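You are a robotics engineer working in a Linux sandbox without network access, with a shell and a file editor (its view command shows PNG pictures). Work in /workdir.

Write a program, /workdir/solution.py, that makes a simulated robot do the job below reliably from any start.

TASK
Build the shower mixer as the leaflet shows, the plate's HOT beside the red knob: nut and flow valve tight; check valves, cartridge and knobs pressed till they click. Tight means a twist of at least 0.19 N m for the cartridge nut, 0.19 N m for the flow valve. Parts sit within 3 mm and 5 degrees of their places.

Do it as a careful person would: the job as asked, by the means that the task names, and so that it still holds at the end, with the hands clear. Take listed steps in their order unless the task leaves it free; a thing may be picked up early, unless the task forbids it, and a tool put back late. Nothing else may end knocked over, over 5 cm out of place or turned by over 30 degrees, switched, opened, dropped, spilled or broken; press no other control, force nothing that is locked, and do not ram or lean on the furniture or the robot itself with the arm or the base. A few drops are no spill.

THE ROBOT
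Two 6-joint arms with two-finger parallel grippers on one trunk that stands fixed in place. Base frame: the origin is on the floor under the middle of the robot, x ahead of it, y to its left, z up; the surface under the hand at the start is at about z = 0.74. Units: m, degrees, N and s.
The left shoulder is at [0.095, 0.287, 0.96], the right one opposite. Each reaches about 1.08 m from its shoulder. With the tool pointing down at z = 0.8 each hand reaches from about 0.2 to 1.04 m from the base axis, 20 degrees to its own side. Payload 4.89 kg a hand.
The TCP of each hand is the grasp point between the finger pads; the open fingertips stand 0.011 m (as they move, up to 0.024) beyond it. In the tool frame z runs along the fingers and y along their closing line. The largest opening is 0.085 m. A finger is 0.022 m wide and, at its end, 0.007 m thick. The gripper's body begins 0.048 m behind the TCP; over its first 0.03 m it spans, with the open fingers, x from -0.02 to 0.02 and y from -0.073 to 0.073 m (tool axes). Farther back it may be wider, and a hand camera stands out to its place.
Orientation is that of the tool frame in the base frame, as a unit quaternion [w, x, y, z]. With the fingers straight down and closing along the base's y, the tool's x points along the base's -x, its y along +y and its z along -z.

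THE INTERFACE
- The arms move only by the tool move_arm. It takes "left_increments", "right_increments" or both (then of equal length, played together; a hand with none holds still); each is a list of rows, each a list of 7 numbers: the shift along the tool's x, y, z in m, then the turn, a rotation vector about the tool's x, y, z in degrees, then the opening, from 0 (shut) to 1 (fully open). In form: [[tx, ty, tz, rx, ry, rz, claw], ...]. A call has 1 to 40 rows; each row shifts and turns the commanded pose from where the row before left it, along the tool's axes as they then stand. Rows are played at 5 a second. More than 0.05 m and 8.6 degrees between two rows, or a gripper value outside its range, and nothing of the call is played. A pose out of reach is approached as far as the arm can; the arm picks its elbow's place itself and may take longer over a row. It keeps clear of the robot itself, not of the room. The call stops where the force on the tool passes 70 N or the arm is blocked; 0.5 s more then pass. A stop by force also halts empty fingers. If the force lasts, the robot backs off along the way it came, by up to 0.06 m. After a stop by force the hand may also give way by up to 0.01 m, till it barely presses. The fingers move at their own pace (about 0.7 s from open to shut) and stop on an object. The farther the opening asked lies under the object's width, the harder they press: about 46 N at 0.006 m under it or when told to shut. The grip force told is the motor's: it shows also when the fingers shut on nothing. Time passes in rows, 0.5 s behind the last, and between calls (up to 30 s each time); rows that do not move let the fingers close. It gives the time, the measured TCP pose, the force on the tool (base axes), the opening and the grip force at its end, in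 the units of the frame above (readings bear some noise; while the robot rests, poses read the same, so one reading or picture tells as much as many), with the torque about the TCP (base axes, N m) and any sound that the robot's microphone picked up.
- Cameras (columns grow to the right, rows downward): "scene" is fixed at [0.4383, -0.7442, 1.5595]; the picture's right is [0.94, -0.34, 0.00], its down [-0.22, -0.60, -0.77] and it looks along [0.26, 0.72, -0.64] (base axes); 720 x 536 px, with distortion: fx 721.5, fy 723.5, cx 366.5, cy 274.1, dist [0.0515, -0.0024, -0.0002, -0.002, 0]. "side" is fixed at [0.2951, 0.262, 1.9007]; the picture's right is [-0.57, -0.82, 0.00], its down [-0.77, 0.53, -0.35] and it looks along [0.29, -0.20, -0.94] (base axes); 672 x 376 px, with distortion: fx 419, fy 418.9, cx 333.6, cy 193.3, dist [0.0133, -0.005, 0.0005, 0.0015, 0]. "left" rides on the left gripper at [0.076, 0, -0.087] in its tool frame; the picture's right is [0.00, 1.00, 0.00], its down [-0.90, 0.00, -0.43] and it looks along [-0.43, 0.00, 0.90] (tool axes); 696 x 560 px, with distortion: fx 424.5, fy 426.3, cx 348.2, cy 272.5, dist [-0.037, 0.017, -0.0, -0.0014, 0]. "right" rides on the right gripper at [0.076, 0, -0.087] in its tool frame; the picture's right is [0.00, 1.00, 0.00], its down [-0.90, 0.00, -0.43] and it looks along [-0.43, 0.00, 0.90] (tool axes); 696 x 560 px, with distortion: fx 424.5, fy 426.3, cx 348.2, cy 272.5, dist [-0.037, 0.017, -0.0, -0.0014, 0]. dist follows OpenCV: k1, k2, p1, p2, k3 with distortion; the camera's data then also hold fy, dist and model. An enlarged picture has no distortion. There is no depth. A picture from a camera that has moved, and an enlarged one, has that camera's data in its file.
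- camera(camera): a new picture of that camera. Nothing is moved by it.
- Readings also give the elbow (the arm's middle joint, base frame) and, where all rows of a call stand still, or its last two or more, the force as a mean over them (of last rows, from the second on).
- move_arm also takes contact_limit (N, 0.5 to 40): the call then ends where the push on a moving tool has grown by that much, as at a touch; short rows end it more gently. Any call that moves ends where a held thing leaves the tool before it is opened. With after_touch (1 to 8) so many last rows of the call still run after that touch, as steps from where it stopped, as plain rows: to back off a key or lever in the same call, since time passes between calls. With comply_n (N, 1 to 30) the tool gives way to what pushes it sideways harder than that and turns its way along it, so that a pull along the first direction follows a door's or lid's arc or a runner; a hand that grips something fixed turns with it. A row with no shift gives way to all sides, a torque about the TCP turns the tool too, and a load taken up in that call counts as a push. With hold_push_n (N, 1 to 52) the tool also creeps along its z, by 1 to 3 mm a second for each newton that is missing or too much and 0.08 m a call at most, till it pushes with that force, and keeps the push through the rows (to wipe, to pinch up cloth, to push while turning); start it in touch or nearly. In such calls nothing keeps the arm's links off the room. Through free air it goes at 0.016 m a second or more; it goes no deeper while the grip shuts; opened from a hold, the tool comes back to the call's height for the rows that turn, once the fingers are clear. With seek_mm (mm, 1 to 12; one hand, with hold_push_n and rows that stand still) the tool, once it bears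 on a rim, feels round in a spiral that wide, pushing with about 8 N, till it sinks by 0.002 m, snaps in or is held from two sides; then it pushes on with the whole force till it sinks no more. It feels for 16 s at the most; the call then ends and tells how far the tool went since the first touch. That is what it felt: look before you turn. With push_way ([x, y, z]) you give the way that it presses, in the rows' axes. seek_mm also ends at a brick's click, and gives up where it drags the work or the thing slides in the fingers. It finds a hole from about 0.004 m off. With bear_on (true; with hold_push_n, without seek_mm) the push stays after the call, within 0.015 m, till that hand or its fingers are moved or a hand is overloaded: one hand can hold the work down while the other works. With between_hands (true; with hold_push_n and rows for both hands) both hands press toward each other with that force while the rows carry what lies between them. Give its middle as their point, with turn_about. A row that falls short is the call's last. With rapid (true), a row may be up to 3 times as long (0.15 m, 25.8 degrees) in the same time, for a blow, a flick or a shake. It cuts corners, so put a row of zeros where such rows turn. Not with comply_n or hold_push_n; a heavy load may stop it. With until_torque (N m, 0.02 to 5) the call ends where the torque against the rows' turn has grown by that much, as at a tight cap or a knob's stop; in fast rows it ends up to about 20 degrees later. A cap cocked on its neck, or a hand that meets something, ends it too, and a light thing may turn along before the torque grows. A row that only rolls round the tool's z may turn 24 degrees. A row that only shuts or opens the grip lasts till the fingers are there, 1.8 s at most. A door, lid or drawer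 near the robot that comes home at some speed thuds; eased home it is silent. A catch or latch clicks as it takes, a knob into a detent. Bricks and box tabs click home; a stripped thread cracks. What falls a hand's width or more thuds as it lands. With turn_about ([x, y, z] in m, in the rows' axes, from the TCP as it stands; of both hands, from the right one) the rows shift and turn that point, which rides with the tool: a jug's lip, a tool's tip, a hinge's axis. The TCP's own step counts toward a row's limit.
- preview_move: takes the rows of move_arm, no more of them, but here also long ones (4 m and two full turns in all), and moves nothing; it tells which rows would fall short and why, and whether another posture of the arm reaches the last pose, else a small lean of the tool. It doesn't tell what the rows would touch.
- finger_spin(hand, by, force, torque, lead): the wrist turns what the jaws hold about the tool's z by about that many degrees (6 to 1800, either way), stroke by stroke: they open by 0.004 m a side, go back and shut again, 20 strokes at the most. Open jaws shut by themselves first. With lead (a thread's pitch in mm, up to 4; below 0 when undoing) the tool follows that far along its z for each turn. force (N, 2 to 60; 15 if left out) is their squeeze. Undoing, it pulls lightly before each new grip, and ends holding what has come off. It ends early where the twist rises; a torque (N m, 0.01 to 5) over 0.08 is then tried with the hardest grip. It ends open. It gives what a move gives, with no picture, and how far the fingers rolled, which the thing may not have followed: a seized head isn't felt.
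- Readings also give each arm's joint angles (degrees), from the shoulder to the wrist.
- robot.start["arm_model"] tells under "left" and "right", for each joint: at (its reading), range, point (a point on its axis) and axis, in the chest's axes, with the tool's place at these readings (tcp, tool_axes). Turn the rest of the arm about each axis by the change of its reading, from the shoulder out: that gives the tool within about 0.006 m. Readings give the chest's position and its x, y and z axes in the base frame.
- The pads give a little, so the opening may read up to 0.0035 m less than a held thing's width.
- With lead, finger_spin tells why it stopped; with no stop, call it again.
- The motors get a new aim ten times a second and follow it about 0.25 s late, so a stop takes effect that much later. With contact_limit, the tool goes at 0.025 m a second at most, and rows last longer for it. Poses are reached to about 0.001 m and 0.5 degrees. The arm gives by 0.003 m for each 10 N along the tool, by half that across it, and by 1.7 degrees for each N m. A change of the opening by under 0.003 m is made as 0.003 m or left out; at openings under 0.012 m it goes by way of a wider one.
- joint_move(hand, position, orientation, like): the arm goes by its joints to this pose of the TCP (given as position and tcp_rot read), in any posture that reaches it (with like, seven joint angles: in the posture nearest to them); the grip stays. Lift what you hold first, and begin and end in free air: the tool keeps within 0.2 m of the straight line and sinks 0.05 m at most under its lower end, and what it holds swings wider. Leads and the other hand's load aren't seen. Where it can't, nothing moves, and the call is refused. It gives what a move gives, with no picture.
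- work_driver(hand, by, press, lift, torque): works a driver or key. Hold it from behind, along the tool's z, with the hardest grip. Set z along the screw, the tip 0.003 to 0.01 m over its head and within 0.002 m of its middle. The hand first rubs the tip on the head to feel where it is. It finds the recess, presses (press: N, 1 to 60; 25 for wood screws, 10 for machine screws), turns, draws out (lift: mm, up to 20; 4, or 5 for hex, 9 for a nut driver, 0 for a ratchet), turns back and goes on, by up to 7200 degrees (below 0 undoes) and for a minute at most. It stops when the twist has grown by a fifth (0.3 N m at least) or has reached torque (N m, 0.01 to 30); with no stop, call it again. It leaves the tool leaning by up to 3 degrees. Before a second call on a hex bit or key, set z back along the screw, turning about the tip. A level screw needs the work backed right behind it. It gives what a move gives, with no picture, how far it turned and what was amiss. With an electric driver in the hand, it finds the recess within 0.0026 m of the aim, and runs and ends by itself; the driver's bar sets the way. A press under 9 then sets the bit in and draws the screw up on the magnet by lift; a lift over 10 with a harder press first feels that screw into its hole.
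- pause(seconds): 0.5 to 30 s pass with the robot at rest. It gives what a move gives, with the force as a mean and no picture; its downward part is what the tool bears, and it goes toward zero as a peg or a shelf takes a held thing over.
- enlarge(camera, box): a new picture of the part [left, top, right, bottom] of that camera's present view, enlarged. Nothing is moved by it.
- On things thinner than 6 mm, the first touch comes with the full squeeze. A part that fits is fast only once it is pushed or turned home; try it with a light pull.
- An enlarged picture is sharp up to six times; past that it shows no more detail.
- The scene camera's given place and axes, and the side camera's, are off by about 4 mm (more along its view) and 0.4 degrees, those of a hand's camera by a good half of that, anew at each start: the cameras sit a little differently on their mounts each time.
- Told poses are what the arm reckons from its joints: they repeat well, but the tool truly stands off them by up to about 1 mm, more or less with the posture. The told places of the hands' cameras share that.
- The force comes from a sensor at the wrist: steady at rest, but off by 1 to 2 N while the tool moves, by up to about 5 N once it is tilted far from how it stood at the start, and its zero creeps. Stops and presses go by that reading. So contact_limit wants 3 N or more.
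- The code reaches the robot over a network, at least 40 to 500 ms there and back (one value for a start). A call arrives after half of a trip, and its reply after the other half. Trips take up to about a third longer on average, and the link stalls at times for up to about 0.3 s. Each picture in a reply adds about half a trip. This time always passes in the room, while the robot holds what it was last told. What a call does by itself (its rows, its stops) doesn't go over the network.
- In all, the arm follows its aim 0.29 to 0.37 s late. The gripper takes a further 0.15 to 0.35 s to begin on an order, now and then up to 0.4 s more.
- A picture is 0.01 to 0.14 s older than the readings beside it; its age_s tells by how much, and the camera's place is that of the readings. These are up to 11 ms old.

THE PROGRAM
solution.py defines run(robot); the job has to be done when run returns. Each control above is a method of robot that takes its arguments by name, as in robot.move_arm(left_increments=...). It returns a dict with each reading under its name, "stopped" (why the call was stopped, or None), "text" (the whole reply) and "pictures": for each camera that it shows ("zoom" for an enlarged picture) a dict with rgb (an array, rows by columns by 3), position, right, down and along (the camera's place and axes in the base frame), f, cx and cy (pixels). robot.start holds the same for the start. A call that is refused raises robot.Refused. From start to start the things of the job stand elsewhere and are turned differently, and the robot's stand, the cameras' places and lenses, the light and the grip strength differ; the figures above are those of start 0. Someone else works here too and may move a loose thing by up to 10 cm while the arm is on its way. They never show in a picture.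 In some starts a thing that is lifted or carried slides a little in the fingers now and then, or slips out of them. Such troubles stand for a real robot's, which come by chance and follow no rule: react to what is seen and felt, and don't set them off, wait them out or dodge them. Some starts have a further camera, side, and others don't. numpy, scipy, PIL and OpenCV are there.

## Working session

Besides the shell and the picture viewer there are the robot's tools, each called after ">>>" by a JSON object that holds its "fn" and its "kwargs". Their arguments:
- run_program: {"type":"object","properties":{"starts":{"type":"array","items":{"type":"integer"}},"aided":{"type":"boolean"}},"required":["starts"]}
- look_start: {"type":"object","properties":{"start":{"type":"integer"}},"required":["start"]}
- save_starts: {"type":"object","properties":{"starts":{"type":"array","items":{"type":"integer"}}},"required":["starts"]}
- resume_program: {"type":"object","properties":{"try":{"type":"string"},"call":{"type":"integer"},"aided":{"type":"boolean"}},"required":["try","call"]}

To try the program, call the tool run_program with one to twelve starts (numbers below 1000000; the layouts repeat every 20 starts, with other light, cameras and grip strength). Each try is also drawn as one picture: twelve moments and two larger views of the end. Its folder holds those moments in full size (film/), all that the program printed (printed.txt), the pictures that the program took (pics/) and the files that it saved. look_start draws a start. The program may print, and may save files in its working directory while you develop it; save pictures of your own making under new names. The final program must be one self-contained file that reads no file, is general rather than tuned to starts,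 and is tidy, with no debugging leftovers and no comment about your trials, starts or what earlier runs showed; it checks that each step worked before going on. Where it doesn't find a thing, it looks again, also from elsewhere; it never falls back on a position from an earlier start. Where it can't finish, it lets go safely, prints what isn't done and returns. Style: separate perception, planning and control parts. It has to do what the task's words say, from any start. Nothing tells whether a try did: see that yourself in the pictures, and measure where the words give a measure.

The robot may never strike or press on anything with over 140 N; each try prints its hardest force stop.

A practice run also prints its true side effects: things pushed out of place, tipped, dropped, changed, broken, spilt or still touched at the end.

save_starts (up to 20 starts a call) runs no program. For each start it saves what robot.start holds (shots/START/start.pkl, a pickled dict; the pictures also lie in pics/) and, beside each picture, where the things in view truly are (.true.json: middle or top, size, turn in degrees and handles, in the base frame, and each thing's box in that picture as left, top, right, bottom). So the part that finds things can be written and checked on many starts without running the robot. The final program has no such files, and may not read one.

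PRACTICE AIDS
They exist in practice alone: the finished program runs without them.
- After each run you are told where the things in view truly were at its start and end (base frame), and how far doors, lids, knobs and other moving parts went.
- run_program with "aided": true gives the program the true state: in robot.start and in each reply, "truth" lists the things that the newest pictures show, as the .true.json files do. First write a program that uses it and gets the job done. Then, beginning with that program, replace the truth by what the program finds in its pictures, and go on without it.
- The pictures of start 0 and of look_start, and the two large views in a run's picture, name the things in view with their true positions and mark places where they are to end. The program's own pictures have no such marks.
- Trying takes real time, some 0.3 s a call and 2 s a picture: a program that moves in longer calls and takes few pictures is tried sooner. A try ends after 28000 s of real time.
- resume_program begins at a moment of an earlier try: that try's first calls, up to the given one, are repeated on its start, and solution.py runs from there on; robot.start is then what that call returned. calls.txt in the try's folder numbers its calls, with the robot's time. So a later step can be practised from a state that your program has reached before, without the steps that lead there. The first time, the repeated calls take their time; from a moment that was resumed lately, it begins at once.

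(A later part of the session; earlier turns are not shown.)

```bash
cd /workdir && cat src/c_*.py src/d_*.py
```

```text
# ======================================================================================
# Perception: pictures and the fitting of shapes to their edges
# ======================================================================================


class Camera:
    """What is learnt about a hand's camera: its mounting error, its arm's offset and the tint it gives the table."""

    def __init__(self):
        self.correction, self.offset, self.table_tint = Pose(), np.zeros(3), np.zeros(3)


class View:
    """One picture with its camera; occluders are the boxes, each with its frame, that the hand fills."""

    def __init__(self, picture, camera, occluders=()):
        self.rgb = np.asarray(picture["rgb"])
        axes = np.array([picture["right"], picture["down"], picture["along"]], float).T
        self.told = Pose(picture["position"], orthonormal(axes))
        self.camera, self.occluders = camera, occluders
        self.focal = np.array([picture["f"], picture.get("fy", picture["f"])], float)
        self.centre = np.array([picture["cx"], picture["cy"]], float)
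        self.dist = np.array(picture.get("dist", np.zeros(5)), float)
        self.size = np.array(self.rgb.shape[1::-1])
        self.smooth = cv2.GaussianBlur(self.rgb.astype(np.float32), (0, 0), 0.8)

    @property
    def pose(self):
        return self.told.shifted(self.camera.offset) @ self.camera.correction

    def project(self, points, pose=None):
        q = (pose or self.pose).local(points)
        x, y = np.moveaxis(q[..., :2] / np.maximum(q[..., 2:], 1e-3), -1, 0)
        k1, k2, p1, p2, k3 = self.dist
        r2 = np.minimum(x * x + y * y, 2.0)
        k = 1 + r2 * (k1 + r2 * (k2 + r2 * k3))
        bent = [x * k + 2 * p1 * x * y + p2 * (r2 + 2 * x * x),
                y * k + p1 * (r2 + 2 * y * y) + 2 * p2 * x * y]
        return np.stack(bent, -1) * self.focal + self.centre

    def rays(self, pixels):
        plain = (np.asarray(pixels, float).reshape(-1, 1, 2) - self.centre) / self.focal
        xy = cv2.undistortPoints(plain, np.eye(3), self.dist)[:, 0] if len(plain) else np.zeros((0, 2))
        return np.c_[xy, np.ones(len(xy))] @ self.pose.R.T

    def on_level(self, pixels, z):
        """Where the rays through the pixels meet the level plane at height z."""
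        rays = self.rays(pixels)
        return self.pose.p + rays * (z - self.pose.p[2]) / np.minimum(rays[:, 2:], -1e-3)

    def pixels_per_metre(self, point):
        return self.focal[0] / max(self.pose.local(point)[2], 0.02)

    def sees(self, points, margin=3):
        uv = self.project(points)
        seen = ((uv >= margin) & (uv < self.size - margin)).all(-1)
        for pose, low, high in self.occluders:
            seen &= ~box_hides(pose.local(points), pose.local(self.pose.p), low, high)
        return seen


class EdgeSamples:
    """Points on the edges of a posed shape that a view should show, and how they move with the pose."""

    def __init__(self, view, shape, pose, freedoms, others=()):
        points, tangents = shape.edges(pose.local(view.pose.p))
        points, tangents = pose.apply(points), tangents @ pose.R.T
        seen = view.sees(points)
        for other, other_pose in others:
            seen &= ~other.hides(other_pose.local(points), other_pose.local(view.pose.p))
        points, tangents = points[seen], tangents[seen]
        self.count = len(points)
        self.uv = view.project(points)
        self.along = unit(view.project(points + 1e-4 * tangents) - self.uv)
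        self.across = np.c_[self.along[:, 1], -self.along[:, 0]]
        arms = points - pose.apply(shape.middle)
        moved = [view.project(points + 0.01 * (f[:3] + np.cross(f[3:], arms))) for f in freedoms]
        self.flow = (np.stack(moved, -1) - self.uv[..., None]) / 0.01
        self.jacobian = np.einsum("nd,ndk->nk", self.across, self.flow)


def edge_maps(view, scale, low, high, directions=12):
    """For a shrunk crop of the picture, how clearly each pixel is an edge across each direction."""
    crop = view.rgb[low[1]:high[1], low[0]:high[0]].astype(np.float32)
    size = np.maximum(np.round((high - low) * scale).astype(int), 4)
    small = cv2.GaussianBlur(cv2.resize(crop, tuple(size), interpolation=cv2.INTER_AREA), (0, 0), 0.6)
    gx = cv2.Scharr(small, cv2.CV_32F, 1, 0, scale=1 / 32)
    gy = cv2.Scharr(small, cv2.CV_32F, 0, 1, scale=1 / 32)
    xx, xy, yy = ((a * b).sum(-1)[..., None] for a, b in ((gx, gx), (gx, gy), (gy, gy)))
    angles = np.arange(directions, dtype=np.float32) * np.float32(np.pi / directions)
    c, s = np.cos(angles), np.sin(angles)
    slope = np.sqrt(np.maximum(xx * c * c + 2 * xy * c * s + yy * s * s, 0))
    clear = np.maximum(slope - np.roll(slope, directions // 2, -1), 0) / (slope + 12)
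    return cv2.GaussianBlur(clear, (0, 0), 0.6), size / (high - low)


def search_edges(view, samples, spread, offset, random):
    """Cross-entropy search for the pose step that lays most samples on edges, within about spread px."""
    pick = random.permutation(samples.count)[:350]
    uv, flow, across = samples.uv[pick], samples.flow[pick], samples.across[pick]
    low = np.clip(uv.min(0) - 3 * spread, 0, view.size - 8).astype(int)
    high = np.clip(uv.max(0) + 3 * spread, low + 8, view.size).astype(int)
    maps, scale = edge_maps(view, min(1.0, 2.5 / spread), low, high)
    bins = np.round(np.arctan2(across[:, 1], across[:, 0]) / np.pi * maps.shape[2]).astype(int) % maps.shape[2]
    free = flow.shape[2]
    cov = np.linalg.inv(samples.jacobian.T @ samples.jacobian / samples.count / spread ** 2 + np.eye(free))
    mean = np.zeros(free)
    for tries in (250 * free, 300, 300, 300):
        steps = random.multivariate_normal(mean, cov, tries)
        steps[0] = mean
        at = ((uv + np.tensordot(steps, flow, (1, 2)) - low + 0.5) * scale).astype(int)
        columns, rows = np.clip(at[..., 0], 0, maps.shape[1] - 1), np.clip(at[..., 1], 0, maps.shape[0] - 1)
        score = maps[rows, columns, bins].mean(1) - 0.003 * ((offset + steps) ** 2).sum(1)
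        best = steps[np.argsort(-score)[:16]]
        mean = best[0]
        cov = 0.8 * (best - mean).T @ (best - mean) / len(best) + 0.08 * cov
    return mean


def nearest_edges(view, samples, spread):
    """Distance (px) from each sample to the clearest edge near it, and that edge's clearness."""
    reach = np.ceil(2.5 * spread) + 2
    s = np.arange(-reach, reach + 0.1, 0.5)
    colours = 0
    for aside in (-1.5, 0.0, 1.5):
        at = samples.uv[:, None] + samples.across[:, None] * s[:, None] + aside * samples.along[:, None]
        colours += cv2.remap(view.smooth, at.astype(np.float32), None, cv2.INTER_CUBIC,
                             borderMode=cv2.BORDER_REPLICATE) / 3
    slope = np.linalg.norm(colours[:, 2:] - colours[:, :-2], axis=-1)
    before, at, after, s = slope[:, :-2], slope[:, 1:-1], slope[:, 2:], s[2:-2]
    clear = np.where((at >= before) & (at > after), at ** 2 / (at ** 2 + 50), 0)
    row, k = np.arange(len(at)), (clear * np.exp(-0.5 * (s / spread) ** 2)).argmax(1)
    bend = np.minimum(before[row, k] - 2 * at[row, k] + after[row, k], -1e-6)
    return s[k] + np.clip(0.25 * (before[row, k] - after[row, k]) / bend, -0.5, 0.5), clear[row, k]


def fit_shape(view, shape, pose, freedoms, others=()):
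    """Move a shape along its freedoms (twists of the size of their uncertainty) onto the picture's edges.

    Returns the pose and the share of the shape's edges that the picture confirms.
    """
    freedoms = np.array(freedoms, float)
    random = np.random.default_rng(0)
    offset = np.zeros(len(freedoms))
    samples = EdgeSamples(view, shape, pose, freedoms, others)
    if samples.count < 25:
        return pose, 0.0
    fine = max(1.0, 0.12 * MM * view.pixels_per_metre(pose.apply(shape.middle)))
    spread = np.sqrt((samples.jacobian ** 2).sum(1).mean())
    coarse = spread / 2.0 ** np.arange(8)
    stages = [(True, s) for s in coarse[coarse > 1.3 * fine]] + [(False, k * fine) for k in (2, 1.4, 1, 1)]
    for searching, spread in stages:
        if searching:
            step = search_edges(view, samples, spread, offset, random)
        else:
            gaps, clear = nearest_edges(view, samples, spread)
            step = np.zeros(len(freedoms))
            for _ in range(5):
                weight = clear / (1 + ((gaps - samples.jacobian @ step) / (0.8 * spread)) ** 2) ** 2
                weighted = samples.jacobian.T * weight
                prior = 2 * fine ** 2
                step = np.linalg.solve(weighted @ samples.jacobian + prior * np.eye(len(step)),
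                                       weighted @ gaps - prior * offset)
        offset += step
        pose = pose.twisted(step @ freedoms, pose.apply(shape.middle))
        samples = EdgeSamples(view, shape, pose, freedoms, others)
        if samples.count < 25:
            return pose, 0.0
    gaps, clear = nearest_edges(view, samples, fine)
    return pose, float(np.mean(clear * np.exp(-0.5 * (gaps / fine) ** 2)))


def shifts(size, *directions):
    return [np.r_[size * unit(d), 0, 0, 0] for d in directions]


def turns(degrees, *axes):
    return [np.r_[0, 0, 0, np.radians(degrees) * unit(a)] for a in axes]



def calibrate(camera, views, fits):
    """Finds the camera's mounting error from the body's poses as fitted in several views; gives the body's pose."""
    marks = np.array([(0, BORE_Y, 70), (0, -BORE_Y, 70), (SOCKET_X, 0, 50), (-SOCKET_X, 0, 50)]
                     + list(itertools.product((-49, 49), (-95, 95), [18]))) * MM
    seen = [view.project(fit.apply(marks)) for view, fit in zip(views, fits)]

    def unpack(x):
        return Pose().twisted(x[:6], np.zeros(3)), Pose(x[6:9], turn(EZ, x[9]))

    def misses(x):
        correction, body = unpack(x)
        gaps = [(view.project(body.apply(marks), view.told @ correction) - pixels) / view.pixels_per_metre(body.p)
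                for view, pixels in zip(views, seen)]
        return np.concatenate([np.ravel(gaps) / MM, x[:3] / 0.01, x[3:6] / 0.02])

    solution = optimize.least_squares(misses, np.r_[np.zeros(6), fits[0].p, fits[0].yaw], x_scale="jac")
    camera.correction, body = unpack(solution.x)
    return body

# ======================================================================================
# Perception: finding things by their colours and outlines
# ======================================================================================


def tints(rgb):
    """Redness, blueness and brightness, on a logarithmic scale."""
    red, green, blue = np.moveaxis(np.log(rgb + 6), -1, 0)
    return np.stack([red - green, blue - green, green], -1)


def colour_maps(rgb, table_tint):
    """How well each pixel matches each colour, judged against the table top's tint in that camera."""
    redness, blueness, light = np.moveaxis(tints(rgb) - table_tint, -1, 0)
    red = ramp(redness + 0.6 * np.minimum(blueness, 0), 0.25, 0.45)
    blue = ramp(blueness - redness, 0.65, 0.95)
    brass = ramp(0.2 * light - blueness, 0.17, 0.33) * (1 - red)
    plain = 1 - np.max([red, blue, brass], 0)
    dark = ramp(light, -0.7, -1.15) * plain
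    pale = ramp(blueness, 0.08, 0.18) * (plain - dark)
    wood = (plain - dark - pale) * ramp(light, -0.75, -0.4)
    return np.stack([wood, brass, red, blue, pale, dark, plain - wood], -1)


def spread_directions(count):
    z = 1 - (2 * np.arange(count) + 1) / count
    a = np.arange(count) * np.pi * (3 - np.sqrt(5))
    return np.c_[np.sqrt(1 - z * z) * np.cos(a), np.sqrt(1 - z * z) * np.sin(a), z]


OUTLOOKS = spread_directions(160)
INSIDE, AROUND, EDGE = slice(0, 70), slice(70, 105), slice(105, 195)


@functools.lru_cache(None)
def outlook(shape, index):
    """What a shape shows from one direction: points inside it, around it and on its edges, colours, tangents."""
    random = np.random.default_rng(index)
    points = shape.surface - shape.middle
    axes = shortest_turn(EZ, OUTLOOKS[index])
    cell = 1.2 * shape.grain
    flat, depth = points @ axes[:, :2], points @ axes[:, 2]
    corner = flat.min(0) - 8 * cell
    cells = tuple(((flat - corner) / cell).astype(int).T)
    front = np.full(np.max(cells, 1) + 9, -1.0, np.float32)
    np.maximum.at(front, cells, depth)
    filled = ndimage.binary_fill_holes(ndimage.binary_closing(front > -1))
    seen = (depth > ndimage.maximum_filter(front, 2)[cells] - 2 * cell) & (shape.colours != UNPAINTED)
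    seen = np.flatnonzero(seen) if seen.any() else np.flatnonzero(shape.colours != UNPAINTED)
    crowd = np.zeros(front.shape)
    np.add.at(crowd, (cells[0][seen], cells[1][seen]), 1)
    weight = np.bincount(shape.colours[seen])[shape.colours[seen]] ** -0.5 / crowd[cells][seen]
    inside = random.choice(seen, INSIDE.stop, p=weight / weight.sum())
    gap, nearest = ndimage.distance_transform_edt(front == -1, return_indices=True)
    ring = np.argwhere(~filled & (gap > 1.5) & (gap < 3.5))
    ring = ring[random.choice(len(ring), AROUND.stop - AROUND.start)]
    around = np.c_[corner + (ring + 0.5) * cell, front[tuple(nearest[:, ring[:, 0], ring[:, 1]])]] @ axes.T
    edges, tangents = shape.edges(shape.middle + 0.4 * OUTLOOKS[index])
    if len(edges) == 0:
        edges, tangents = shape.middle[None], EZ[None]
    chosen = np.linspace(0, len(edges) - 1, EDGE.stop - EDGE.start).astype(int)
    return np.vstack([points[inside], around, edges[chosen] - shape.middle]), shape.colours[inside], tangents[chosen]


class Evidence:
    """A view's colours and edges at about a pixel a millimetre, without what the hand or known things cover."""

    COLOURS, DIRECTIONS = 7, 12

    def __init__(self, view):
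        self.view = view
        scale = min(1.0, 1300 / view.pixels_per_metre(view.on_level(view.size / 2, TABLE)[0]))
        edges, self.scale = edge_maps(view, scale, np.zeros(2, int), view.size, self.DIRECTIONS)
        small = cv2.resize(view.smooth, edges.shape[1::-1], interpolation=cv2.INTER_AREA)
        self.maps = (255 * np.dstack([colour_maps(small, view.camera.table_tint), edges])).astype(np.uint8)
        self.open = np.zeros(self.maps.shape[:2], np.uint8)
        self.open[1:-1, 1:-1] = 1
        for pose, low, high in view.occluders:
            self._cover(self.open, pose.apply(box_surface(low - MM, high + MM, 0.02)))
        self.free = self.open.copy()

    def _cover(self, mask, points):
        points = points[self.view.pose.local(points)[:, 2] > 0.01]
        if len(points) > 2:
            outline = cv2.convexHull(np.clip(self.view.project(points) * self.scale, -9000, 9000).astype(np.int32))
            cv2.fillConvexPoly(mask, outline, 0)
            cv2.polylines(mask, [outline], True, 0, 4)

    def without(self, things):
        """Leaves out what the things, each a shape and its pose, cover."""
        self.free = self.open.copy()
        for shape, pose in things:
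            self._cover(self.free, pose.apply(shape.hull))
        return self

    def cells(self, points):
        at = (self.view.project(points) + 0.5) * self.scale
        return tuple(np.clip(at[..., 1 - k], 0, self.free.shape[k] - 1).astype(int) for k in (0, 1))

    def colour_at(self, points, colour):
        cells = self.cells(points)
        return self.maps[(*cells, colour)] / 255 * self.free[cells]

    def seeds(self, colour, random):
        """Pixels drawn from where the view shows a colour."""
        rows, columns = np.nonzero((self.maps[..., colour] > 150) & (self.free > 0))
        chosen = random.choice(len(rows), 10000) if len(rows) > 10 else np.zeros(0, int)
        return (np.c_[columns[chosen], rows[chosen]] + 0.5) / self.scale - 0.5

    def tally(self, shape, middles, rotations):
        """For many poses of a shape: the support for its inside, surroundings and edges, and their share in sight."""
        camera = self.view.pose
        eyes = np.einsum("nji,nj->ni", rotations, camera.p - middles)
        used, which = np.unique((eyes @ OUTLOOKS.T).argmax(1), return_inverse=True)
        points, colours, tangents = (np.array(a)[which] for a in zip(*(outlook(shape, k) for k in used)))
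        points = carried(points, middles, rotations)
        at, along = camera.local(points[:, EDGE]), tangents @ (camera.R.T @ rotations).transpose(0, 2, 1)
        along = along[..., :2] * at[..., 2:] - at[..., :2] * along[..., 2:]
        across = np.round(np.arctan2(-along[..., 0], along[..., 1]) / np.pi * self.DIRECTIONS).astype(int)
        channels = np.hstack([colours, np.full((len(middles), AROUND.stop - AROUND.start), shape.colour),
                              self.COLOURS + across % self.DIRECTIONS])
        cells = self.cells(points)
        free = self.free[cells]
        values = self.maps[(*cells, channels)] / 255 * free
        return np.array([[a[:, part].mean(1) for part in (INSIDE, AROUND, EDGE)] for a in (values, free)])


def match(evidence, shape, middles, rotations):
    """How well the views together bear out each of many poses of a shape: about 0.8 for a true one."""
    total = np.zeros((2, 3, len(middles)))
    for one in evidence:
        margin = shape.radius * one.view.focal[0] / np.maximum(one.view.pose.local(middles)[:, 2:], 0.05)
        near = (np.abs(one.view.project(middles) - one.view.size / 2) < one.view.size / 2 + margin).all(1)
        if near.any():
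            total[..., near] += one.tally(shape, middles[near], rotations[near])
    inside, around, edge = total[0] / (total[1] + 0.04)
    return (0.5 * inside - 0.4 * around + edge) * np.minimum(total[1].mean(0) / 0.8, 1)


def search(evidence, shape, tilts, allowed, yaws=(-180, 180)):
    """The best distinct poses of a shape that rests on the table at one of the tilts, as (score, pose)."""
    random = np.random.default_rng(0)
    stances = turn(EY, np.array(tilts, float))
    levels = TABLE - ((shape.hull - shape.middle) @ stances[:, 2].T).min(0)

    def scores(xy, yaw, stance):
        middles = np.c_[xy, levels[stance]]
        valid = allowed(middles) & (wrapped(yaw) >= yaws[0]) & (wrapped(yaw) <= yaws[1])
        return np.where(valid, match(evidence, shape, middles, turn(EZ, yaw) @ stances[stance]), -1)

    seeds = np.vstack([one.view.on_level(one.seeds(shape.colour, random), levels.mean()) for one in evidence])
    seeds[:, :2] += random.normal(0, 0.3 * shape.radius, (len(seeds), 2))
    seeds = random.permutation(seeds[allowed(seeds)])
    _, patch, crowd = np.unique(np.round(seeds[:, :2] / shape.radius), axis=0, return_inverse=True, return_counts=True)
    xy = seeds[random.uniform(size=len(seeds)) * crowd[patch.ravel()] < 120 * len(tilts)][:3000 * len(tilts), :2]
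    if len(xy) == 0:
        return []
    stance, yaw = random.integers(len(tilts), size=len(xy)), random.uniform(*yaws, len(xy))
    score = scores(xy, yaw, stance)
    rank, counts = np.zeros(len(xy)), {}
    for k in np.argsort(-score):
        group = (*np.round(xy[k] / (2 * shape.radius)), stance[k], yaw[k] // 120)
        rank[k] = counts[group] = counts.get(group, 0) + 1
    chosen = np.argsort(0.05 * rank - score)[:64]
    for step in np.geomspace(0.25 * shape.radius, 0.5 * MM, 13):
        xy, yaw, stance = (np.repeat(a[chosen], 12, 0) for a in (xy, yaw, stance))
        trial = np.arange(len(xy)) % 12
        change = random.normal(0, step, (len(xy), 3)) * (trial > 1)[:, None]
        xy, yaw = xy + change[:, :2], yaw + np.degrees(1.5 * change[:, 2] / shape.radius) + 180 * (trial == 1)
        score = scores(xy, yaw, stance)
        chosen = np.arange(0, len(xy), 12) + score.reshape(-1, 12).argmax(1)
        chosen = chosen[np.argsort(-score[chosen])][:max(20, int(0.88 * len(chosen)))]
    found = []
    for k in chosen:
        pose = Pose([*xy[k], levels[stance[k]]], turn(EZ, yaw[k]) @ stances[stance[k]]) @ Pose(-shape.middle)
        if not any(alike(shape, pose, other) for _, other in found):
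            found.append((score[k], pose))
    return found


def middle_gap(shape, a, b):
    return np.linalg.norm(a.apply(shape.middle) - b.apply(shape.middle))


def alike(shape, a, b):
    return middle_gap(shape, a, b) < 0.4 * shape.radius and angle_between(a.axis, b.axis) < 25
```

```bash
cd /workdir && cat src/e_*.py src/g_*.py
```

```text
# ======================================================================================
# Perception: the scene
# ======================================================================================

FOUND_SCORE, FITTED_QUALITY = 0.42, 0.4


def learn_table_tint(camera, views):
    pixels = np.vstack([view.smooth[:int(0.55 * view.size[1]):4, ::4].reshape(-1, 3) for view in views])
    camera.table_tint = np.median(tints(pixels), 0)


def resting_freedoms(part, pose):
    """How the pose of a part on the table may differ from a rough one."""
    freedoms = shifts(2.5 * MM, EX, EY)
    if 20 < pose.tilt < 160 or part.symmetry == 360:
        freedoms += turns(np.degrees(1.5 * MM / part.shape.radius), EZ)
    if part.symmetry == 60:
        freedoms += turns(15 if pose.tilt < 20 else 4, pose.axis)
    return freedoms


class Scene:
    """Where the table, the mixer's body, the leaflet and the parts are."""

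    def __init__(self):
        self.parts = parts_in_order()
        self.outline = self.body = self.leaflet = None

    def inset(self, points):
        """How far inside the table's edge the points lie."""
        return -(points[..., :2] @ self.outline[:, :2].T + self.outline[:, 2]).max(-1)

    def over_body(self, points, margin=0.0):
        return (np.abs(self.body.local(points)[..., :2]) < BODY.hull[:, :2].max(0) + margin).all(-1)

    def seat(self, part):
        return self.body @ Pose(np.array(part.seat) * MM)

    def entered(self, part):
        """Whether the part has found its way into its seat, fast or not."""
        offset = self.seat(part).local(part.pose.p)
        return np.linalg.norm(offset[:2]) < 3 * MM and abs(offset[2]) < part.engaged * MM and part.pose.tilt < 5

    def assembly(self):
        return [(BODY, self.body)] + [(part.shape, self.seat(part)) for part in self.parts if part.fitted]

    def loose(self):
        return [part for part in self.parts if not part.fitted]

    def solids(self, but=None):
        """The shape and pose of the body and of each part whose place is known."""
        return self.assembly() + [(part.shape, part.pose) for part in self.loose()
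                                  if part.pose is not None and part is not but]

    def things(self, but=None):
        if self.leaflet is None:
            return self.solids(but)
        stand = Pose(self.leaflet.p, turn(EZ, self.leaflet.yaw))
        return self.solids(but) + [(LEAFLET, self.leaflet), (LEAFLET_STAND, stand)]

    def find_fixtures(self, evidence):
        """Finds the table's outline, the body and the leaflet; tells whether the body was found."""
        grid = np.stack(np.meshgrid(np.arange(0.15, 1.4, 0.005), np.arange(-1.1, 1.1, 0.005), [TABLE]), -1)[:, :, 0]
        wood = np.max([one.colour_at(grid, WOOD) for one in evidence], 0) > 0.6
        patches, count = ndimage.label(ndimage.binary_opening(wood, iterations=3))
        if count == 0:
            return False
        self.outline = ConvexHull(grid[patches == 1 + np.bincount(patches.ravel())[1:].argmax()][:, :2]).equations
        bodies = search(evidence, BODY, (0,), lambda middles: self.inset(middles) > 0)
        if not bodies or bodies[0][0] < FOUND_SCORE:
            return False
        self.body = bodies[0][1]
        self.find_leaflet(evidence)
        return True

    def find_leaflet(self, evidence):
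        evidence = [one.without(self.assembly()) for one in evidence]
        leaflets = search(evidence, LEAFLET, (LEAFLET_LEAN,), lambda middles: self.inset(middles) > 0.08, (-40, 40))
        if leaflets and leaflets[0][0] > FOUND_SCORE:
            slid = [leaflets[0][1] @ Pose(along * EY) for along in np.arange(-0.2, 0.2, 2 * MM)]
            self.leaflet = slid[match(evidence, LEAFLET, *stacked(slid)).argmax()]

    def candidates(self, evidence, part, near=None, within=np.inf):
        """Poses on the table where the part may be, the likeliest first."""
        def allowed(middles):
            fine = self.inset(middles) > 0
            if near is not None:
                fine &= np.linalg.norm((middles - near)[:, :2], axis=1) < within
            for place in part.ruled_out:
                fine &= np.linalg.norm((middles - place)[:, :2], axis=1) > 0.02
            return fine

        things = self.things(but=part)
        found = search([one.without(things) for one in evidence], part.shape, part.rests, allowed)
        found = [(score - 0.12 * (pose.tilt > 170), pose) for score, pose in found if score > FOUND_SCORE]
        return [pose for _, pose in sorted(found, key=lambda entry: -entry[0])]

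    def find_parts(self, evidence):
        """Places all loose parts that the views show, the large ones first, since they can hide look-alikes."""
        for part in self.loose():
            part.pose = None
        for part in sorted(self.loose(), key=lambda part: (part.shape.colour == STEEL, -part.shape.radius)):
            poses = self.candidates(evidence, part)
            if poses:
                part.place(poses[0])

    def review(self, evidence, but):
        """Brings the loose parts that lie in full view up to date; those that are gone lose their pose."""
        for part in self.loose():
            if part is but or part.pose is None:
                continue
            evidence.without(self.things(but=part))
            if evidence.free[evidence.cells(part.pose.apply(part.shape.hull))].mean() < 0.95:
                continue
            pose, quality = fit_shape(evidence.view, part.shape, part.pose, resting_freedoms(part, part.pose))
            if quality > FITTED_QUALITY:
                part.place(pose)
                continue
            poses = self.candidates([evidence], part, part.last_seen, 0.15)
            if poses:
                part.place(poses[0])
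            else:
                part.pose = None

    def identify(self, view, part, poses):
        """The best fit among rough poses of a part and their reversals, if the close view bears it out."""
        shape, others, trials = part.shape, self.solids(but=part), []
        for pose in poses:
            lying = 20 < pose.tilt < 160
            reverse = turn(EZ if lying or 180 not in part.rests else EX, 180)
            for trial in (pose, pose.turned(reverse, pose.apply(shape.middle))):
                if middle_gap(shape, trial, poses[0]) < shape.radius and not any(alike(shape, trial, t) for t in trials):
                    trials.append(trial)
        fits = [fit_shape(view, shape, pose, resting_freedoms(part, pose), others) for pose in trials[:5]]
        pose, quality = max(fits, key=lambda fit: fit[1] - 0.12 * (fit[0].tilt > 170))
        return pose if quality > FITTED_QUALITY else None

    def body_shift(self, view, others=()):
        """The small motion that lays what is built so far onto a close view of it."""
        built = Group([(shape, self.body.inverse() @ pose) for shape, pose in self.assembly()])
        pose, quality = fit_shape(view, built, self.body, shifts(MM, EX, EY) + shifts(0.7 * MM, EZ) + turns(0.3, EZ), others)
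        return pose @ self.body.inverse() if quality > 0.3 and pose.gap(self.body)[0] < 3 * MM else Pose()

    def seated(self, view, part):
        """Whether a close view shows the part on its seat."""
        seat = self.body_shift(view, [(part.shape, self.seat(part))]) @ self.seat(part)
        freedoms = shifts(2.5 * MM, EZ) + shifts(0.3 * MM, EX, EY) + turns(1, EX, EY)
        if part.symmetry == 60:
            freedoms += turns(20, EZ)
        pose, quality = fit_shape(view, part.shape, seat, freedoms, self.assembly())
        return quality > 0.3 and pose.gap(seat)[0] < 2.5 * MM and pose.tilt < 4


def fit_in_hand(view, part, tool, held):
    """The part's pose in the tool frame from a close view, starting from the supposed one; None if it is not there."""
    pose = tool @ held
    across, closing, along = tool.R.T
    for size in (1, 3):
        freedoms = (shifts(size * 1.5 * MM, across, along) + shifts(0.7 * MM, closing) + turns(size * 3, closing)
                    + turns(size * 1.5, np.cross(closing, pose.axis)))
        if part.symmetry:
            freedoms += turns(size * (5 if part.symmetry == 60 else 1.5), pose.axis)
        fitted, quality = fit_shape(view, part.shape, pose, freedoms)
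        if quality > FITTED_QUALITY:
            return tool.inverse() @ fitted
    return None


def blue_toward_origin(view, body):
    """Whether the body's sockets show their colours the way round that the pose has them."""
    evidence = Evidence(view)
    near, far = (body.apply(circle(x, 0, 9.6, 50, 1.0)[0] * MM) for x in (-SOCKET_X, SOCKET_X))
    return ((evidence.colour_at(near, BLUE) + evidence.colour_at(far, RED)).sum()
            >= (evidence.colour_at(near, RED) + evidence.colour_at(far, BLUE)).sum())


# ======================================================================================
# Control: one arm
# ======================================================================================

FAST, CARRYING, SLOW = (0.04, 8.0), (0.018, 6.5), (0.004, 3.0)
TOUCH = 4.0


class Setback(Exception):
    """A step went wrong in a way that a new attempt may put right."""


class Arm:
    """One arm with its gripper and camera. Both arms share the dict of the latest readings."""

    def __init__(self, robot, side, readings):
        self.robot, self.side, self.readings = robot, side, readings
        self.camera = Camera()
        self.lens = View(robot.start["pictures"][side], self.camera)
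        self.mount = self.pose.inverse() @ self.lens.told
        self.opening = self.width
        self.held_width = None
        self.clicked = False

    @property
    def pose(self):
        w, x, y, z = self.readings[self.side + "_tcp_rot"]
        return Pose(self.readings[self.side + "_position"] + self.camera.offset,
                    Rotation.from_quat([x, y, z, w]).as_matrix())

    @property
    def width(self):
        return self.readings[self.side + "_width"]

    def call(self, control, **arguments):
        try:
            reply = getattr(self.robot, control)(**arguments)
        except self.robot.Refused as refusal:
            raise Setback(f"{control} was refused: {refusal}") from refusal
        self.readings.update({key: value for key, value in reply.items() if key.startswith(("left_", "right_"))})
        self.clicked |= any(line.startswith("heard") and ("snap" in line or "click" in line)
                            for line in reply["text"].splitlines())
        return reply

    def play(self, steps, **options):
        """Plays up to 40 steps, each a shift and a turn in the tool's axes; tells why they were stopped, if they were."""
        claw = float(np.clip(self.opening / WIDEST, 0, 1))
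        rows = [[*map(float, step), claw] for step in steps]
        stopped = self.call("move_arm", **{self.side + "_increments": rows}, **options)["stopped"]
        if self.held_width is not None and (self.width < 0.7 * self.held_width or "left the tool" in (stopped or "")):
            self.held_width = None
            raise Setback("it slipped out of the fingers")
        return stopped

    def wait(self, rows=1, **options):
        return self.play(np.zeros((rows, 6)), **options)

    def follow(self, poses, pace, **options):
        """Moves through the poses in steps no longer than the pace (m, degrees); tells why it stopped, if it did."""
        poses, shortfalls = list(poses), 0
        while poses:
            at, steps = self.pose, []
            while poses and len(steps) < 39:
                count = max(1, int(np.ceil(np.max(np.divide(at.gap(poses[0]), pace)))))
                step = np.r_[at.local(poses[0].p), rotvec(at.R.T @ poses[0].R)] / count
                steps.append(np.r_[step[:3], np.degrees(step[3:])])
                at = poses.pop(0) if count == 1 else at @ Pose().twisted(step, np.zeros(3))
            stopped = self.play(steps + [np.zeros(6)], **options)
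            if stopped:
                return stopped
            if at.gap(self.pose)[0] > 0.005 or at.gap(self.pose)[1] > 3:
                poses, shortfalls = [at] + poses, shortfalls + 1
                if shortfalls > 2:
                    return "the arm fell short"
        return None

    def move(self, poses, pace=FAST):
        stopped = self.follow(poses, pace)
        if stopped:
            raise Setback(stopped)

    def feel(self, goal, pace=SLOW):
        """Moves to the goal till something is touched; gives the distance that is left."""
        for _ in range(2):
            stopped = self.follow([goal], pace, contact_limit=TOUCH)
            if not stopped or np.linalg.norm(self.readings[self.side + "_wrist_force"]) > 0.6 * TOUCH:
                break
        return self.pose.gap(goal)[0]

    def rise(self, height):
        self.move([self.pose.raised(height)], CARRYING)

    def open(self, opening):
        self.held_width = None
        if abs(opening - self.opening) > MM:
            self.opening = opening
            self.wait()

    def grasp(self, width):
        self.open(0.0)
        self.wait(2)
        if not 0.8 * width - MM < self.width < width + 4 * MM:
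            raise Setback(f"the fingers closed to {self.width / MM:.0f} mm instead of {width / MM:.0f} mm")
        self.held_width = self.width

    def push(self, forces):
        """Pushes along the tool with rising forces till something clicks, then eases off; tells whether it did."""
        for force in forces:
            if not self.clicked:
                self.wait(6, hold_push_n=force)
        self.wait(4, hold_push_n=2)
        return self.clicked

    def look(self, target=None, size=None):
        """A new picture: the whole view, or the part of it that spans size around the target."""
        reply = None
        if target is not None:
            camera = self.pose @ self.mount @ self.camera.correction
            half = max(58.0, 0.62 * size * self.lens.focal[0] / max(camera.local(target)[2], 0.03))
            if half < 0.45 * self.lens.size[0]:
                half = half * self.lens.size / self.lens.size[0]
                centre = np.clip(self.lens.project(target, camera), half, self.lens.size - half)
                box = [int(edge) for edge in np.r_[centre - half, centre + half]]
                reply = self.call("enlarge", camera=self.side, box=box)["pictures"]["zoom"]
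        picture = reply or self.call("camera", camera=self.side)["pictures"][self.side]
        width = self.width + (MM if self.held_width else 0)
        boxes = [(self.pose, low, high) for low, high in np.vstack([finger_boxes(width), PALM_BOXES[:1]])]
        return View(picture, self.camera, boxes)
```

```bash
cd /workdir && cat src/f_*.py
```

```text
# ======================================================================================
# Planning
# ======================================================================================

LOOK_HEIGHT = 0.075


class Kinematics:
    """One arm's joints, from the robot's arm model."""

    def __init__(self, model, chest):
        limits = np.array(model["range"], float)
        live = limits[:, 1] > limits[:, 0]
        self.limits, self.at = limits[live], np.array(model["at"], float)[live]
        self.points = chest.apply(np.array(model["point"])[live])
        self.axes = unit(np.array(model["axis"])[live]) @ chest.R.T
        self.home = chest @ Pose(model["tcp"], orthonormal(np.array(model["tool_axes"], float).T))
        self.base = self.points[0]

    def forward(self, joints):
        R, shift, points, axes = np.tile(np.eye(3), (len(joints), 1, 1)), np.zeros((len(joints), 3)), [], []
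        for point, axis, angle in zip(self.points, self.axes, (joints - self.at).T):
            points.append(R @ point + shift)
            axes.append(R @ axis)
            R = R @ turn(axis, angle)
            shift = points[-1] - R @ point
        return R @ self.home.p + shift, R @ self.home.R, np.stack(points, 1), np.stack(axes, 1)

    def solve(self, positions, rotations):
        """For each pose: the joint angles, whether they are safely usable, and points along the forearm and wrist."""
        wrists = positions + rotations @ WRIST_AT
        joints = np.tile(self.at, (len(positions), 1))
        joints[:, 0] += self.axes[0, 2] * wrapped(bearing(wrists - self.base) - bearing(self.home.p - self.base))
        for _ in range(16):
            tcp, R, points, axes = self.forward(joints)
            wrist = tcp + R @ WRIST_AT
            error = np.hstack([wrists - wrist, 0.2 * (rotations[..., 2] - R[..., 2])])
            J = np.dstack([np.cross(axes, wrist[:, None] - points), 0.2 * np.cross(axes, R[:, None, :, 2])])[:, :5]
            step = np.linalg.solve(J @ J.transpose(0, 2, 1) + 1e-5 * np.eye(5), J @ error[..., None])[..., 0]
            joints[:, :5] += np.degrees(step) / np.maximum(1, np.abs(step).max(1, keepdims=True) / 0.35)
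        roll = bearing(np.einsum("nji,nj->ni", R, rotations[..., 0])) * np.sign(self.axes[5] @ self.home.axis)
        joints[:, 5] = wrapped(joints[:, 5] + roll)
        usable = (np.abs(error).max(1) < MM) & ((joints > self.limits[:, 0] + 12)
                                                & (joints < self.limits[:, 1] - 12)).all(1)
        for point in (positions, wrists):
            own_side = point[:, 1] * np.sign(self.base[1])
            usable &= (point[:, 0] > 0.26) & (own_side > -np.minimum(0.32, point[:, 0] - 0.26))
            usable &= np.linalg.norm((point - self.base)[:, :2], axis=1) > 0.3
        chain = [points[:, 2], points[:, 3], points[:, 4], wrist]
        links = [a + share * (b - a) for a, b in zip(chain, chain[1:]) for share in (0.25, 0.5, 0.75, 1)]
        camera = positions + rotations @ CAMERA_AT
        usable &= np.linalg.norm(np.stack(links[:4], 1) - camera[:, None], axis=2).min(1) > 0.11
        return joints, usable, np.stack(links, 1)

    def strain(self, joints):
        """Grows as the elbow straightens and the wrist nears the ends of its travel."""
        return ramp(joints[:, 2], 70, 10) ** 2 * 2 + ramp(np.abs(joints[:, 5]), 20, 160) ** 2 * 1.5


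class Obstacles:
    """The heights of the things on the table, on a grid. Whatever is clear of them stays so on its way up."""

    CELL, CORNER, SIZE = 2 * MM, np.array([0.1, -1.1]), np.array([650, 1100])
    LINK_RADIUS = 0.065

    def __init__(self, things):
        self.tops = np.zeros(self.SIZE, np.float32)
        for shape, pose in things:
            points = pose.apply(shape.surface)
            np.maximum.at(self.tops, self.cells(points), points[:, 2])
        self.grown = {}

    def cells(self, points):
        return tuple(np.clip(((points[..., k] - self.CORNER[k]) / self.CELL).astype(int), 0, self.SIZE[k] - 1)
                     for k in (0, 1))

    def lift(self, points, margin, floor=0.0):
        """How far each set of points has to rise to clear the things by the margin, and the table by the floor."""
        if margin not in self.grown:
            size = 2 * int(round(margin / self.CELL)) + 1
            kernel = cv2.getStructuringElement(cv2.MORPH_ELLIPSE if size < 30 else cv2.MORPH_RECT, (size, size))
            self.grown[margin] = cv2.dilate(self.tops, kernel) + margin
        return (np.maximum(self.grown[margin][self.cells(points)], TABLE + floor) - points[..., 2]).max(-1)

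    def room(self, points):
        """Level distance from each point to the nearest thing."""
        return self.CELL * cv2.distanceTransform((self.tops == 0).astype(np.uint8), cv2.DIST_L2, 5)[self.cells(points)]


@functools.lru_cache(None)
def design_grasps(shape, grip, lean, tilts):
    """Ways to hold a part with the tool leaning by an angle from its axis, each a cost and the tool's pose.

    The poses are given in the frame of the grip's axis and close along its y. The hand stays off a table that
    the part rests on at any of the tilts.
    """
    axes, tip = tool_axes(0, lean), fingertip(grip.width * MM)
    flat = axes[:, [0, 2]]
    surface = shape.surface - [0, grip.y * MM, 0]
    downs = [-turn(EY, tilt)[2] for tilt in tilts]
    line = np.outer(np.arange(grip.low, grip.high + 0.1) * MM, EZ) @ flat
    beside = np.abs(surface[:, 1]) / MM - grip.width / 2
    wider = np.unique(np.round(surface[(beside > 0.6) & (beside < 22)] @ flat / MM), axis=0) * MM
    steps = np.arange(-0.02, 0.02, 0.5 * MM)
    tips = line.mean(0) + [0, 0.008] + np.stack(np.meshgrid(steps, steps), -1).reshape(-1, 2)
    inside = np.minimum(PAD_HALF_WIDTH - np.abs(line[:, 0] - tips[:, :1]),
                        PAD_LENGTH / 2 - np.abs(line[:, 1] - tips[:, 1:] + PAD_LENGTH / 2))
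    hold = ramp(inside, 0, 5 * MM).sum(1)
    spare = np.min([(surface @ down).max() - tips @ (down @ flat) - PAD_HALF_WIDTH * abs(down @ axes[:, 0])
                    for down in downs], 0)
    off_middle = np.abs(tips - [0, 0.009] - shape.middle @ flat).sum(1) / MM
    merit = np.minimum(hold, 14) + 0.5 * np.minimum(spare / MM, 3) - 0.06 * off_middle
    valid = (spare > 0.8 * MM) & (hold > 2) & (tips[:, 1] - tip + PALM_AT + 4 * MM < (surface @ axes[:, 2]).min())
    chosen, grasps = [], []
    for k in np.flatnonzero(valid)[np.argsort(-merit[valid])]:
        if chosen and (merit[k] < merit[chosen[0]] - 6 or np.abs(tips[chosen] - tips[k]).max(1).min() < 6 * MM):
            continue
        if ((np.abs(wider[:, 0] - tips[k, 0]) < PAD_HALF_WIDTH + MM) & (wider[:, 1] < tips[k, 1] + MM)).any():
            continue
        chosen.append(k)
        for flip in (0, 180):
            pose = Pose(flat @ (tips[k] - [0, tip]), axes @ turn(EZ, flip))
            palm = pose.apply(np.vstack([box_surface(low, high, 1.0) for low, high in PALM_BOXES]))
            if all((palm @ down).max() + 6 * MM < (surface @ down).max() for down in downs):
                cost = 2 * ramp(hold[k], 12, 2) + 0.1 * (merit[chosen[0]] - merit[k]) + 1.5 * ramp(off_middle[k], 12, 36)
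                grasps.append((cost, pose))
        if len(chosen) == 4:
            break
    return grasps


@dataclass
class Plan:
    """One handling of a part: the hand takes it at grasp and brings it to goal, a pose of the part.

    A plan that does not fit the part puts it back on the table with the rotation stance, turned about the vertical.
    """
    cost: float
    side: str
    grasp: Pose
    grip: Grip
    opening: float
    goal: Pose = None
    stance: np.ndarray = None

    @property
    def fits(self):
        return self.stance is None


class Planner:
    """Chooses grasps, places and routes that the arms can reach and that keep clear of the scene."""

    CLEARANCE_COSTS = ((10 * MM, 0.3), (6 * MM, 0.6), (3.5 * MM, 1.5), (1.2 * MM, np.inf))

    def __init__(self, scene, arms):
        self.scene, self.arms = scene, arms

    def assess(self, side, poses, opening, obstacles):
        """The cost of each tool pose, entered from above; infinite where it is out of reach or blocked."""
        positions, rotations = stacked(poses)
        arm = self.arms[side]
        joints, usable, links = arm.solve(positions, rotations)
        usable &= arm.solve(positions + 0.05 * EZ, rotations)[1]
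        usable &= obstacles.lift(links, Obstacles.LINK_RADIUS) < 0
        cost = np.where(usable, arm.strain(joints), np.inf)
        points = carried(hand_points(round(opening, 3), 4 * MM), positions[usable], rotations[usable])
        for margin, price in self.CLEARANCE_COSTS:
            cost[usable] += np.where(obstacles.lift(points, margin) > 0, price, 0)
        return cost

    def rank(self, plans, obstacles):
        """The plans whose grasps can be made, with the cost of those added, the cheapest first."""
        def key(plan):
            return plan.side, plan.opening

        for (side, opening), group in itertools.groupby(sorted(plans, key=key), key):
            group = list(group)
            for plan, cost in zip(group, self.assess(side, [plan.grasp for plan in group], opening, obstacles)):
                plan.cost += cost
        return sorted((plan for plan in plans if plan.cost < np.inf), key=lambda plan: plan.cost)

    def variants(self, cost, grasp, grip, **more):
        """A grasp by either arm, with the fingers opened generously or sparingly."""
        return [Plan(cost + price, side, grasp, grip, min(grip.width * MM + extra, WIDEST), **more)
                for side in self.arms for extra, price in ((14 * MM, 0.0), (7 * MM, 0.7))]

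    def fittings(self, part, pose, obstacles):
        """Plans that take the upright part from above and bring it to its seat."""
        if pose.tilt > 12:
            return []
        seat, plans = self.scene.seat(part), []
        for grip in (grip for grip in part.grips if grip.tips is not None):
            at = np.array([0, grip.y, grip.tips]) * MM + fingertip(grip.width * MM) * EZ
            holds = [Pose(at, tool_axes(spin)) for spin in grip.spins]
            ends = {side: self.assess(side, [seat @ hold for hold in holds], (grip.width + 12) * MM, obstacles)
                    for side in self.arms}
            for k, hold in enumerate(holds):
                for plan in self.variants(0.0, pose @ hold, grip):
                    end = k if part.symmetry == 360 else ends[plan.side].argmin()
                    plan.cost, plan.goal = plan.cost + ends[plan.side][end], seat @ holds[end] @ hold.inverse()
                    plans.append(plan)
        return self.rank([plan for plan in plans if plan.cost < np.inf], obstacles)

    def turnovers(self, part, pose, tilt, obstacles):
        """Plans, as yet without a goal, whose grasps let the part be put down at the tilt."""
        now, plans = 5 * round(pose.tilt / 5), []
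        lying = 12 < pose.tilt < 168
        for grip, tool_tilt in itertools.product(part.grips, (0, -20, 20, -40, -50)):
            lean = now + tool_tilt
            if abs(lean - tilt) > 50:
                continue
            frames = ([turn(EZ, bearing(pose.axis)) @ turn(EY, pose.tilt)] if lying
                      else [pose.R @ turn(EZ, spin) for spin in grip.spins[::2]])
            for (cost, hold), frame in itertools.product(design_grasps(part.shape, grip, lean, (now, tilt)), frames):
                plans += self.variants(cost + (abs(tool_tilt) + abs(lean - tilt)) / 100,
                                       Pose(pose.apply([0, grip.y * MM, 0]), frame) @ hold, grip,
                                       stance=turn(EY, tilt) @ frame.T @ pose.R)
        length = 2 * part.shape.middle[2]
        if lying and tilt > 0:
            middle, lowest = pose.apply(part.shape.middle), pose.apply(part.shape.hull)[:, 2].min()
            at = [*middle[:2], max(lowest + 2.5 * MM, middle[2] - 0.012) + fingertip(length)]
            for side, aside in itertools.product((-90, 90), (0, -6, 6)):
                grasp = Pose(at, tool_axes(bearing(pose.axis) + side)) @ Pose(aside * MM * EX)
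                plans += self.variants(2.5 + abs(aside) / 10, grasp, Grip(length / MM, 0, length / MM), stance=pose.R)
        return self.rank(plans, obstacles)

    def place_for(self, part, plan, start, held, obstacles, onward):
        """A free place on the table that onward approves of, for a part that the tool at start holds as planned."""
        xs, ys = np.meshgrid(np.arange(0.35, 1.0, 0.03), np.arange(-0.7, 0.7, 0.03))
        spots = np.c_[xs.ravel(), ys.ravel(), np.full(xs.size, TABLE)]
        room, inset = obstacles.room(spots) - part.shape.radius, self.scene.inset(spots) - part.shape.radius
        seat = self.scene.seat(part).p

        def distance(point):
            return np.linalg.norm((spots - point)[:, :2], axis=1)

        nearest = min(self.arms, key=lambda name: np.linalg.norm(self.arms[name].base - seat))
        cost = distance(start.p) + 0.7 * distance(seat) + 0.3 * ramp(room, 0.11, 0.04) + 0.4 * ramp(inset, 0.16, 0.05)
        for name in {plan.side, nearest}:
            cost += 0.6 * ramp(np.abs(distance(self.arms[name].base) - 0.6), 0.12, 0.3)
        cost[(room < 0.02) | (inset < 0.04)] = np.inf
        for _ in range(16):
            spot = spots[cost.argmin()]
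            if cost.min() == np.inf:
                break
            cost[distance(spot) < 0.05] = np.inf
            goals = [Pose(spot, turn(EZ, yaw) @ plan.stance) @ Pose(-part.shape.middle) for yaw in range(0, 360, 20)]
            goals = [goal.raised(TABLE - goal.apply(part.shape.hull)[:, 2].min()) for goal in goals]
            tools = [goal @ held.inverse() for goal in goals]
            costs = self.assess(plan.side, tools, plan.opening, obstacles)
            costs += [abs(wrapped(tool.yaw - start.yaw)) / 400 for tool in tools]
            for k in np.argsort(costs)[:9]:
                if costs[k] < 2.5 and onward(goals[k]):
                    return goals[k]
        return None

    def can_go_on(self, part, pose, obstacles):
        """Whether a part at this pose can be fitted, or stood up, without trouble."""
        if pose.tilt < 12:
            return any(plan.cost < 6 for plan in self.fittings(part, pose, obstacles))
        return any(plan.cost < 4 for plan in self.turnovers(part, pose, 0, obstacles))

    def plan(self, part, bias):
        """The next handling of a part; bias adds a cost to each plan."""
        obstacles = Obstacles(self.scene.things(but=part))
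        plans = self.fittings(part, part.pose, obstacles)
        for tilt in (tilt for tilt in part.rests if tilt <= 90):
            for plan in self.turnovers(part, part.pose, tilt, obstacles):
                plan.cost += 6 if tilt == 0 else 10 + 4 * (part.pose.tilt < 12)
                plans.append(plan)
        failures = collections.Counter()
        for plan in sorted(plans, key=lambda plan: plan.cost + bias(plan)):
            held = plan.grasp.inverse() @ part.pose
            kind = (plan.side, plan.fits or round(plan.stance[2, 2]), *np.round(held.axis, 1))
            if failures[kind] > (4 if plan.fits else 0):
                continue
            if not plan.fits:
                plan.goal = self.place_for(part, plan, plan.grasp, held, obstacles,
                                           lambda goal: self.can_go_on(part, goal, obstacles))
            if plan.goal is not None and self.route(plan.side, plan.grasp, plan.goal @ held.inverse(),
                                                    plan.grip.width * MM, part, held):
                return plan
            failures[kind] += 1
        return None

    def route(self, side, start, goal, width=WIDEST, part=None, held=None):
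        """Poses that lead the tool over the things from above start to above goal.

        A held part is kept low, and away from the table's edge and from over the body.
        """
        obstacles = Obstacles(self.scene.things(but=part))
        points, margin, floor = hand_points(round(width, 3), 12 * MM), 0.016, 0.08
        if part is not None:
            load = held.apply(part.shape.surface[::len(part.shape.surface) // 500 + 1])
            points, margin, floor = np.vstack([points, load]), 0.01, 0.012
        way = (goal.p - start.p) * [1, 1, 0]
        aside = np.cross(EZ, unit(way) if np.linalg.norm(way) > 0.01 else EY)
        vias = [start.p + way / 2] + [start.p + share * way + sign * offset * aside for share in (0.2, 0.55, 0.9)
                                      for offset in (0.05, 0.1, 0.16, 0.24) for sign in (-1, 1)]
        swing = wrapped(goal.yaw - start.yaw)
        for sweep, tilting in itertools.product((swing, swing - 360 * np.sign(swing)), (1.0, 0.25)):
            options = []
            for via in vias:
                positions, rotations = self._sweep(start, via, goal, sweep, tilting)
                if part is not None:
                    positions[:, 2] = TABLE
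                needed = positions[:, 2] + obstacles.lift(carried(points, positions, rotations), margin, floor)
                positions[:, 2] = self._drape(np.maximum(positions[:, 2], needed))
                steps = np.linalg.norm(np.diff(np.vstack([start.p, positions, goal.p]), axis=0), axis=1)
                cost = steps.sum()
                if part is not None:
                    risk = 15 * (carried(load, positions, rotations)[..., 2].min(1) - TABLE)
                    risk += 10 * ramp(self.scene.inset(positions), 0.08, 0.0) + 5 * self.scene.over_body(positions)
                    cost += (risk[1:] * steps[1:-1]).sum()
                options.append((cost, positions, rotations))
            for _, positions, rotations in sorted(options, key=lambda option: option[0]):
                links = self.arms[side].solve(positions, rotations)[2]
                needed = positions[:, 2] + obstacles.lift(links, Obstacles.LINK_RADIUS)
                positions[:, 2] = np.maximum(positions[:, 2], self._drape(needed))
                joints, usable, _ = self.arms[side].solve(positions, rotations)
                if usable[4:].all() and np.abs(np.diff(joints, axis=0)).max() < 40:
                    return [Pose(p, R) for p, R in zip(positions, rotations)]
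        return None

    @staticmethod
    def _sweep(start, via, goal, sweep, tilting):
        """Poses along two straight legs that turn evenly about the vertical by sweep.

        The tool sheds its first tilt, and takes on its last one, within the share tilting of the way.
        """
        corners = np.array([start.p, via, goal.p])
        along = np.r_[0, np.cumsum(np.linalg.norm(np.diff(corners[:, :2], axis=0), axis=1) + 1e-6)]
        first, last = (rotvec(turn(EZ, -pose.yaw) @ pose.R @ TOOL_DOWN) for pose in (start, goal))
        tilt = np.degrees(np.linalg.norm(last - first) if tilting == 1 else np.linalg.norm([first, last]) / tilting)
        shares = np.linspace(0, 1, int(max(along[-1] / 0.015, abs(sweep) / 6, tilt / 5)) + 2)
        positions = np.c_[np.interp(shares * along[-1], along, corners[:, 0]),
                          np.interp(shares * along[-1], along, corners[:, 1]),
                          np.interp(shares, (0, 1), corners[::2, 2])]
        tilts = np.outer(ramp(shares, tilting, 0), first) + np.outer(ramp(shares, 1 - tilting, 1), last)
        return positions, turn(EZ, start.yaw + shares * sweep) @ Rotation.from_rotvec(tilts).as_matrix() @ TOOL_DOWN

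    @staticmethod
    def _drape(heights):
        """The lowest gently sloping profile that stays above the heights and their neighbours."""
        apart = np.abs(np.subtract.outer(np.arange(len(heights)), np.arange(len(heights))))
        return (heights - 0.02 * np.maximum(apart - 1, 0)).max(1)

    def viewpoints(self, side, target, distances, pitches):
        """Tool poses from which the arm can look at the target, the easiest first."""
        facing = bearing(target - self.arms[side].base)
        poses = [looking_at(target, distance, facing + yaw, pitch)
                 for distance, pitch, yaw in itertools.product(distances, pitches, (0, -40, 40, -80, 80))]
        costs = self.assess(side, poses, WIDEST, Obstacles(self.scene.things())) + 0.01 * np.arange(len(poses))
        return [poses[k] for k in np.argsort(costs) if costs[k] < 2.0]
```

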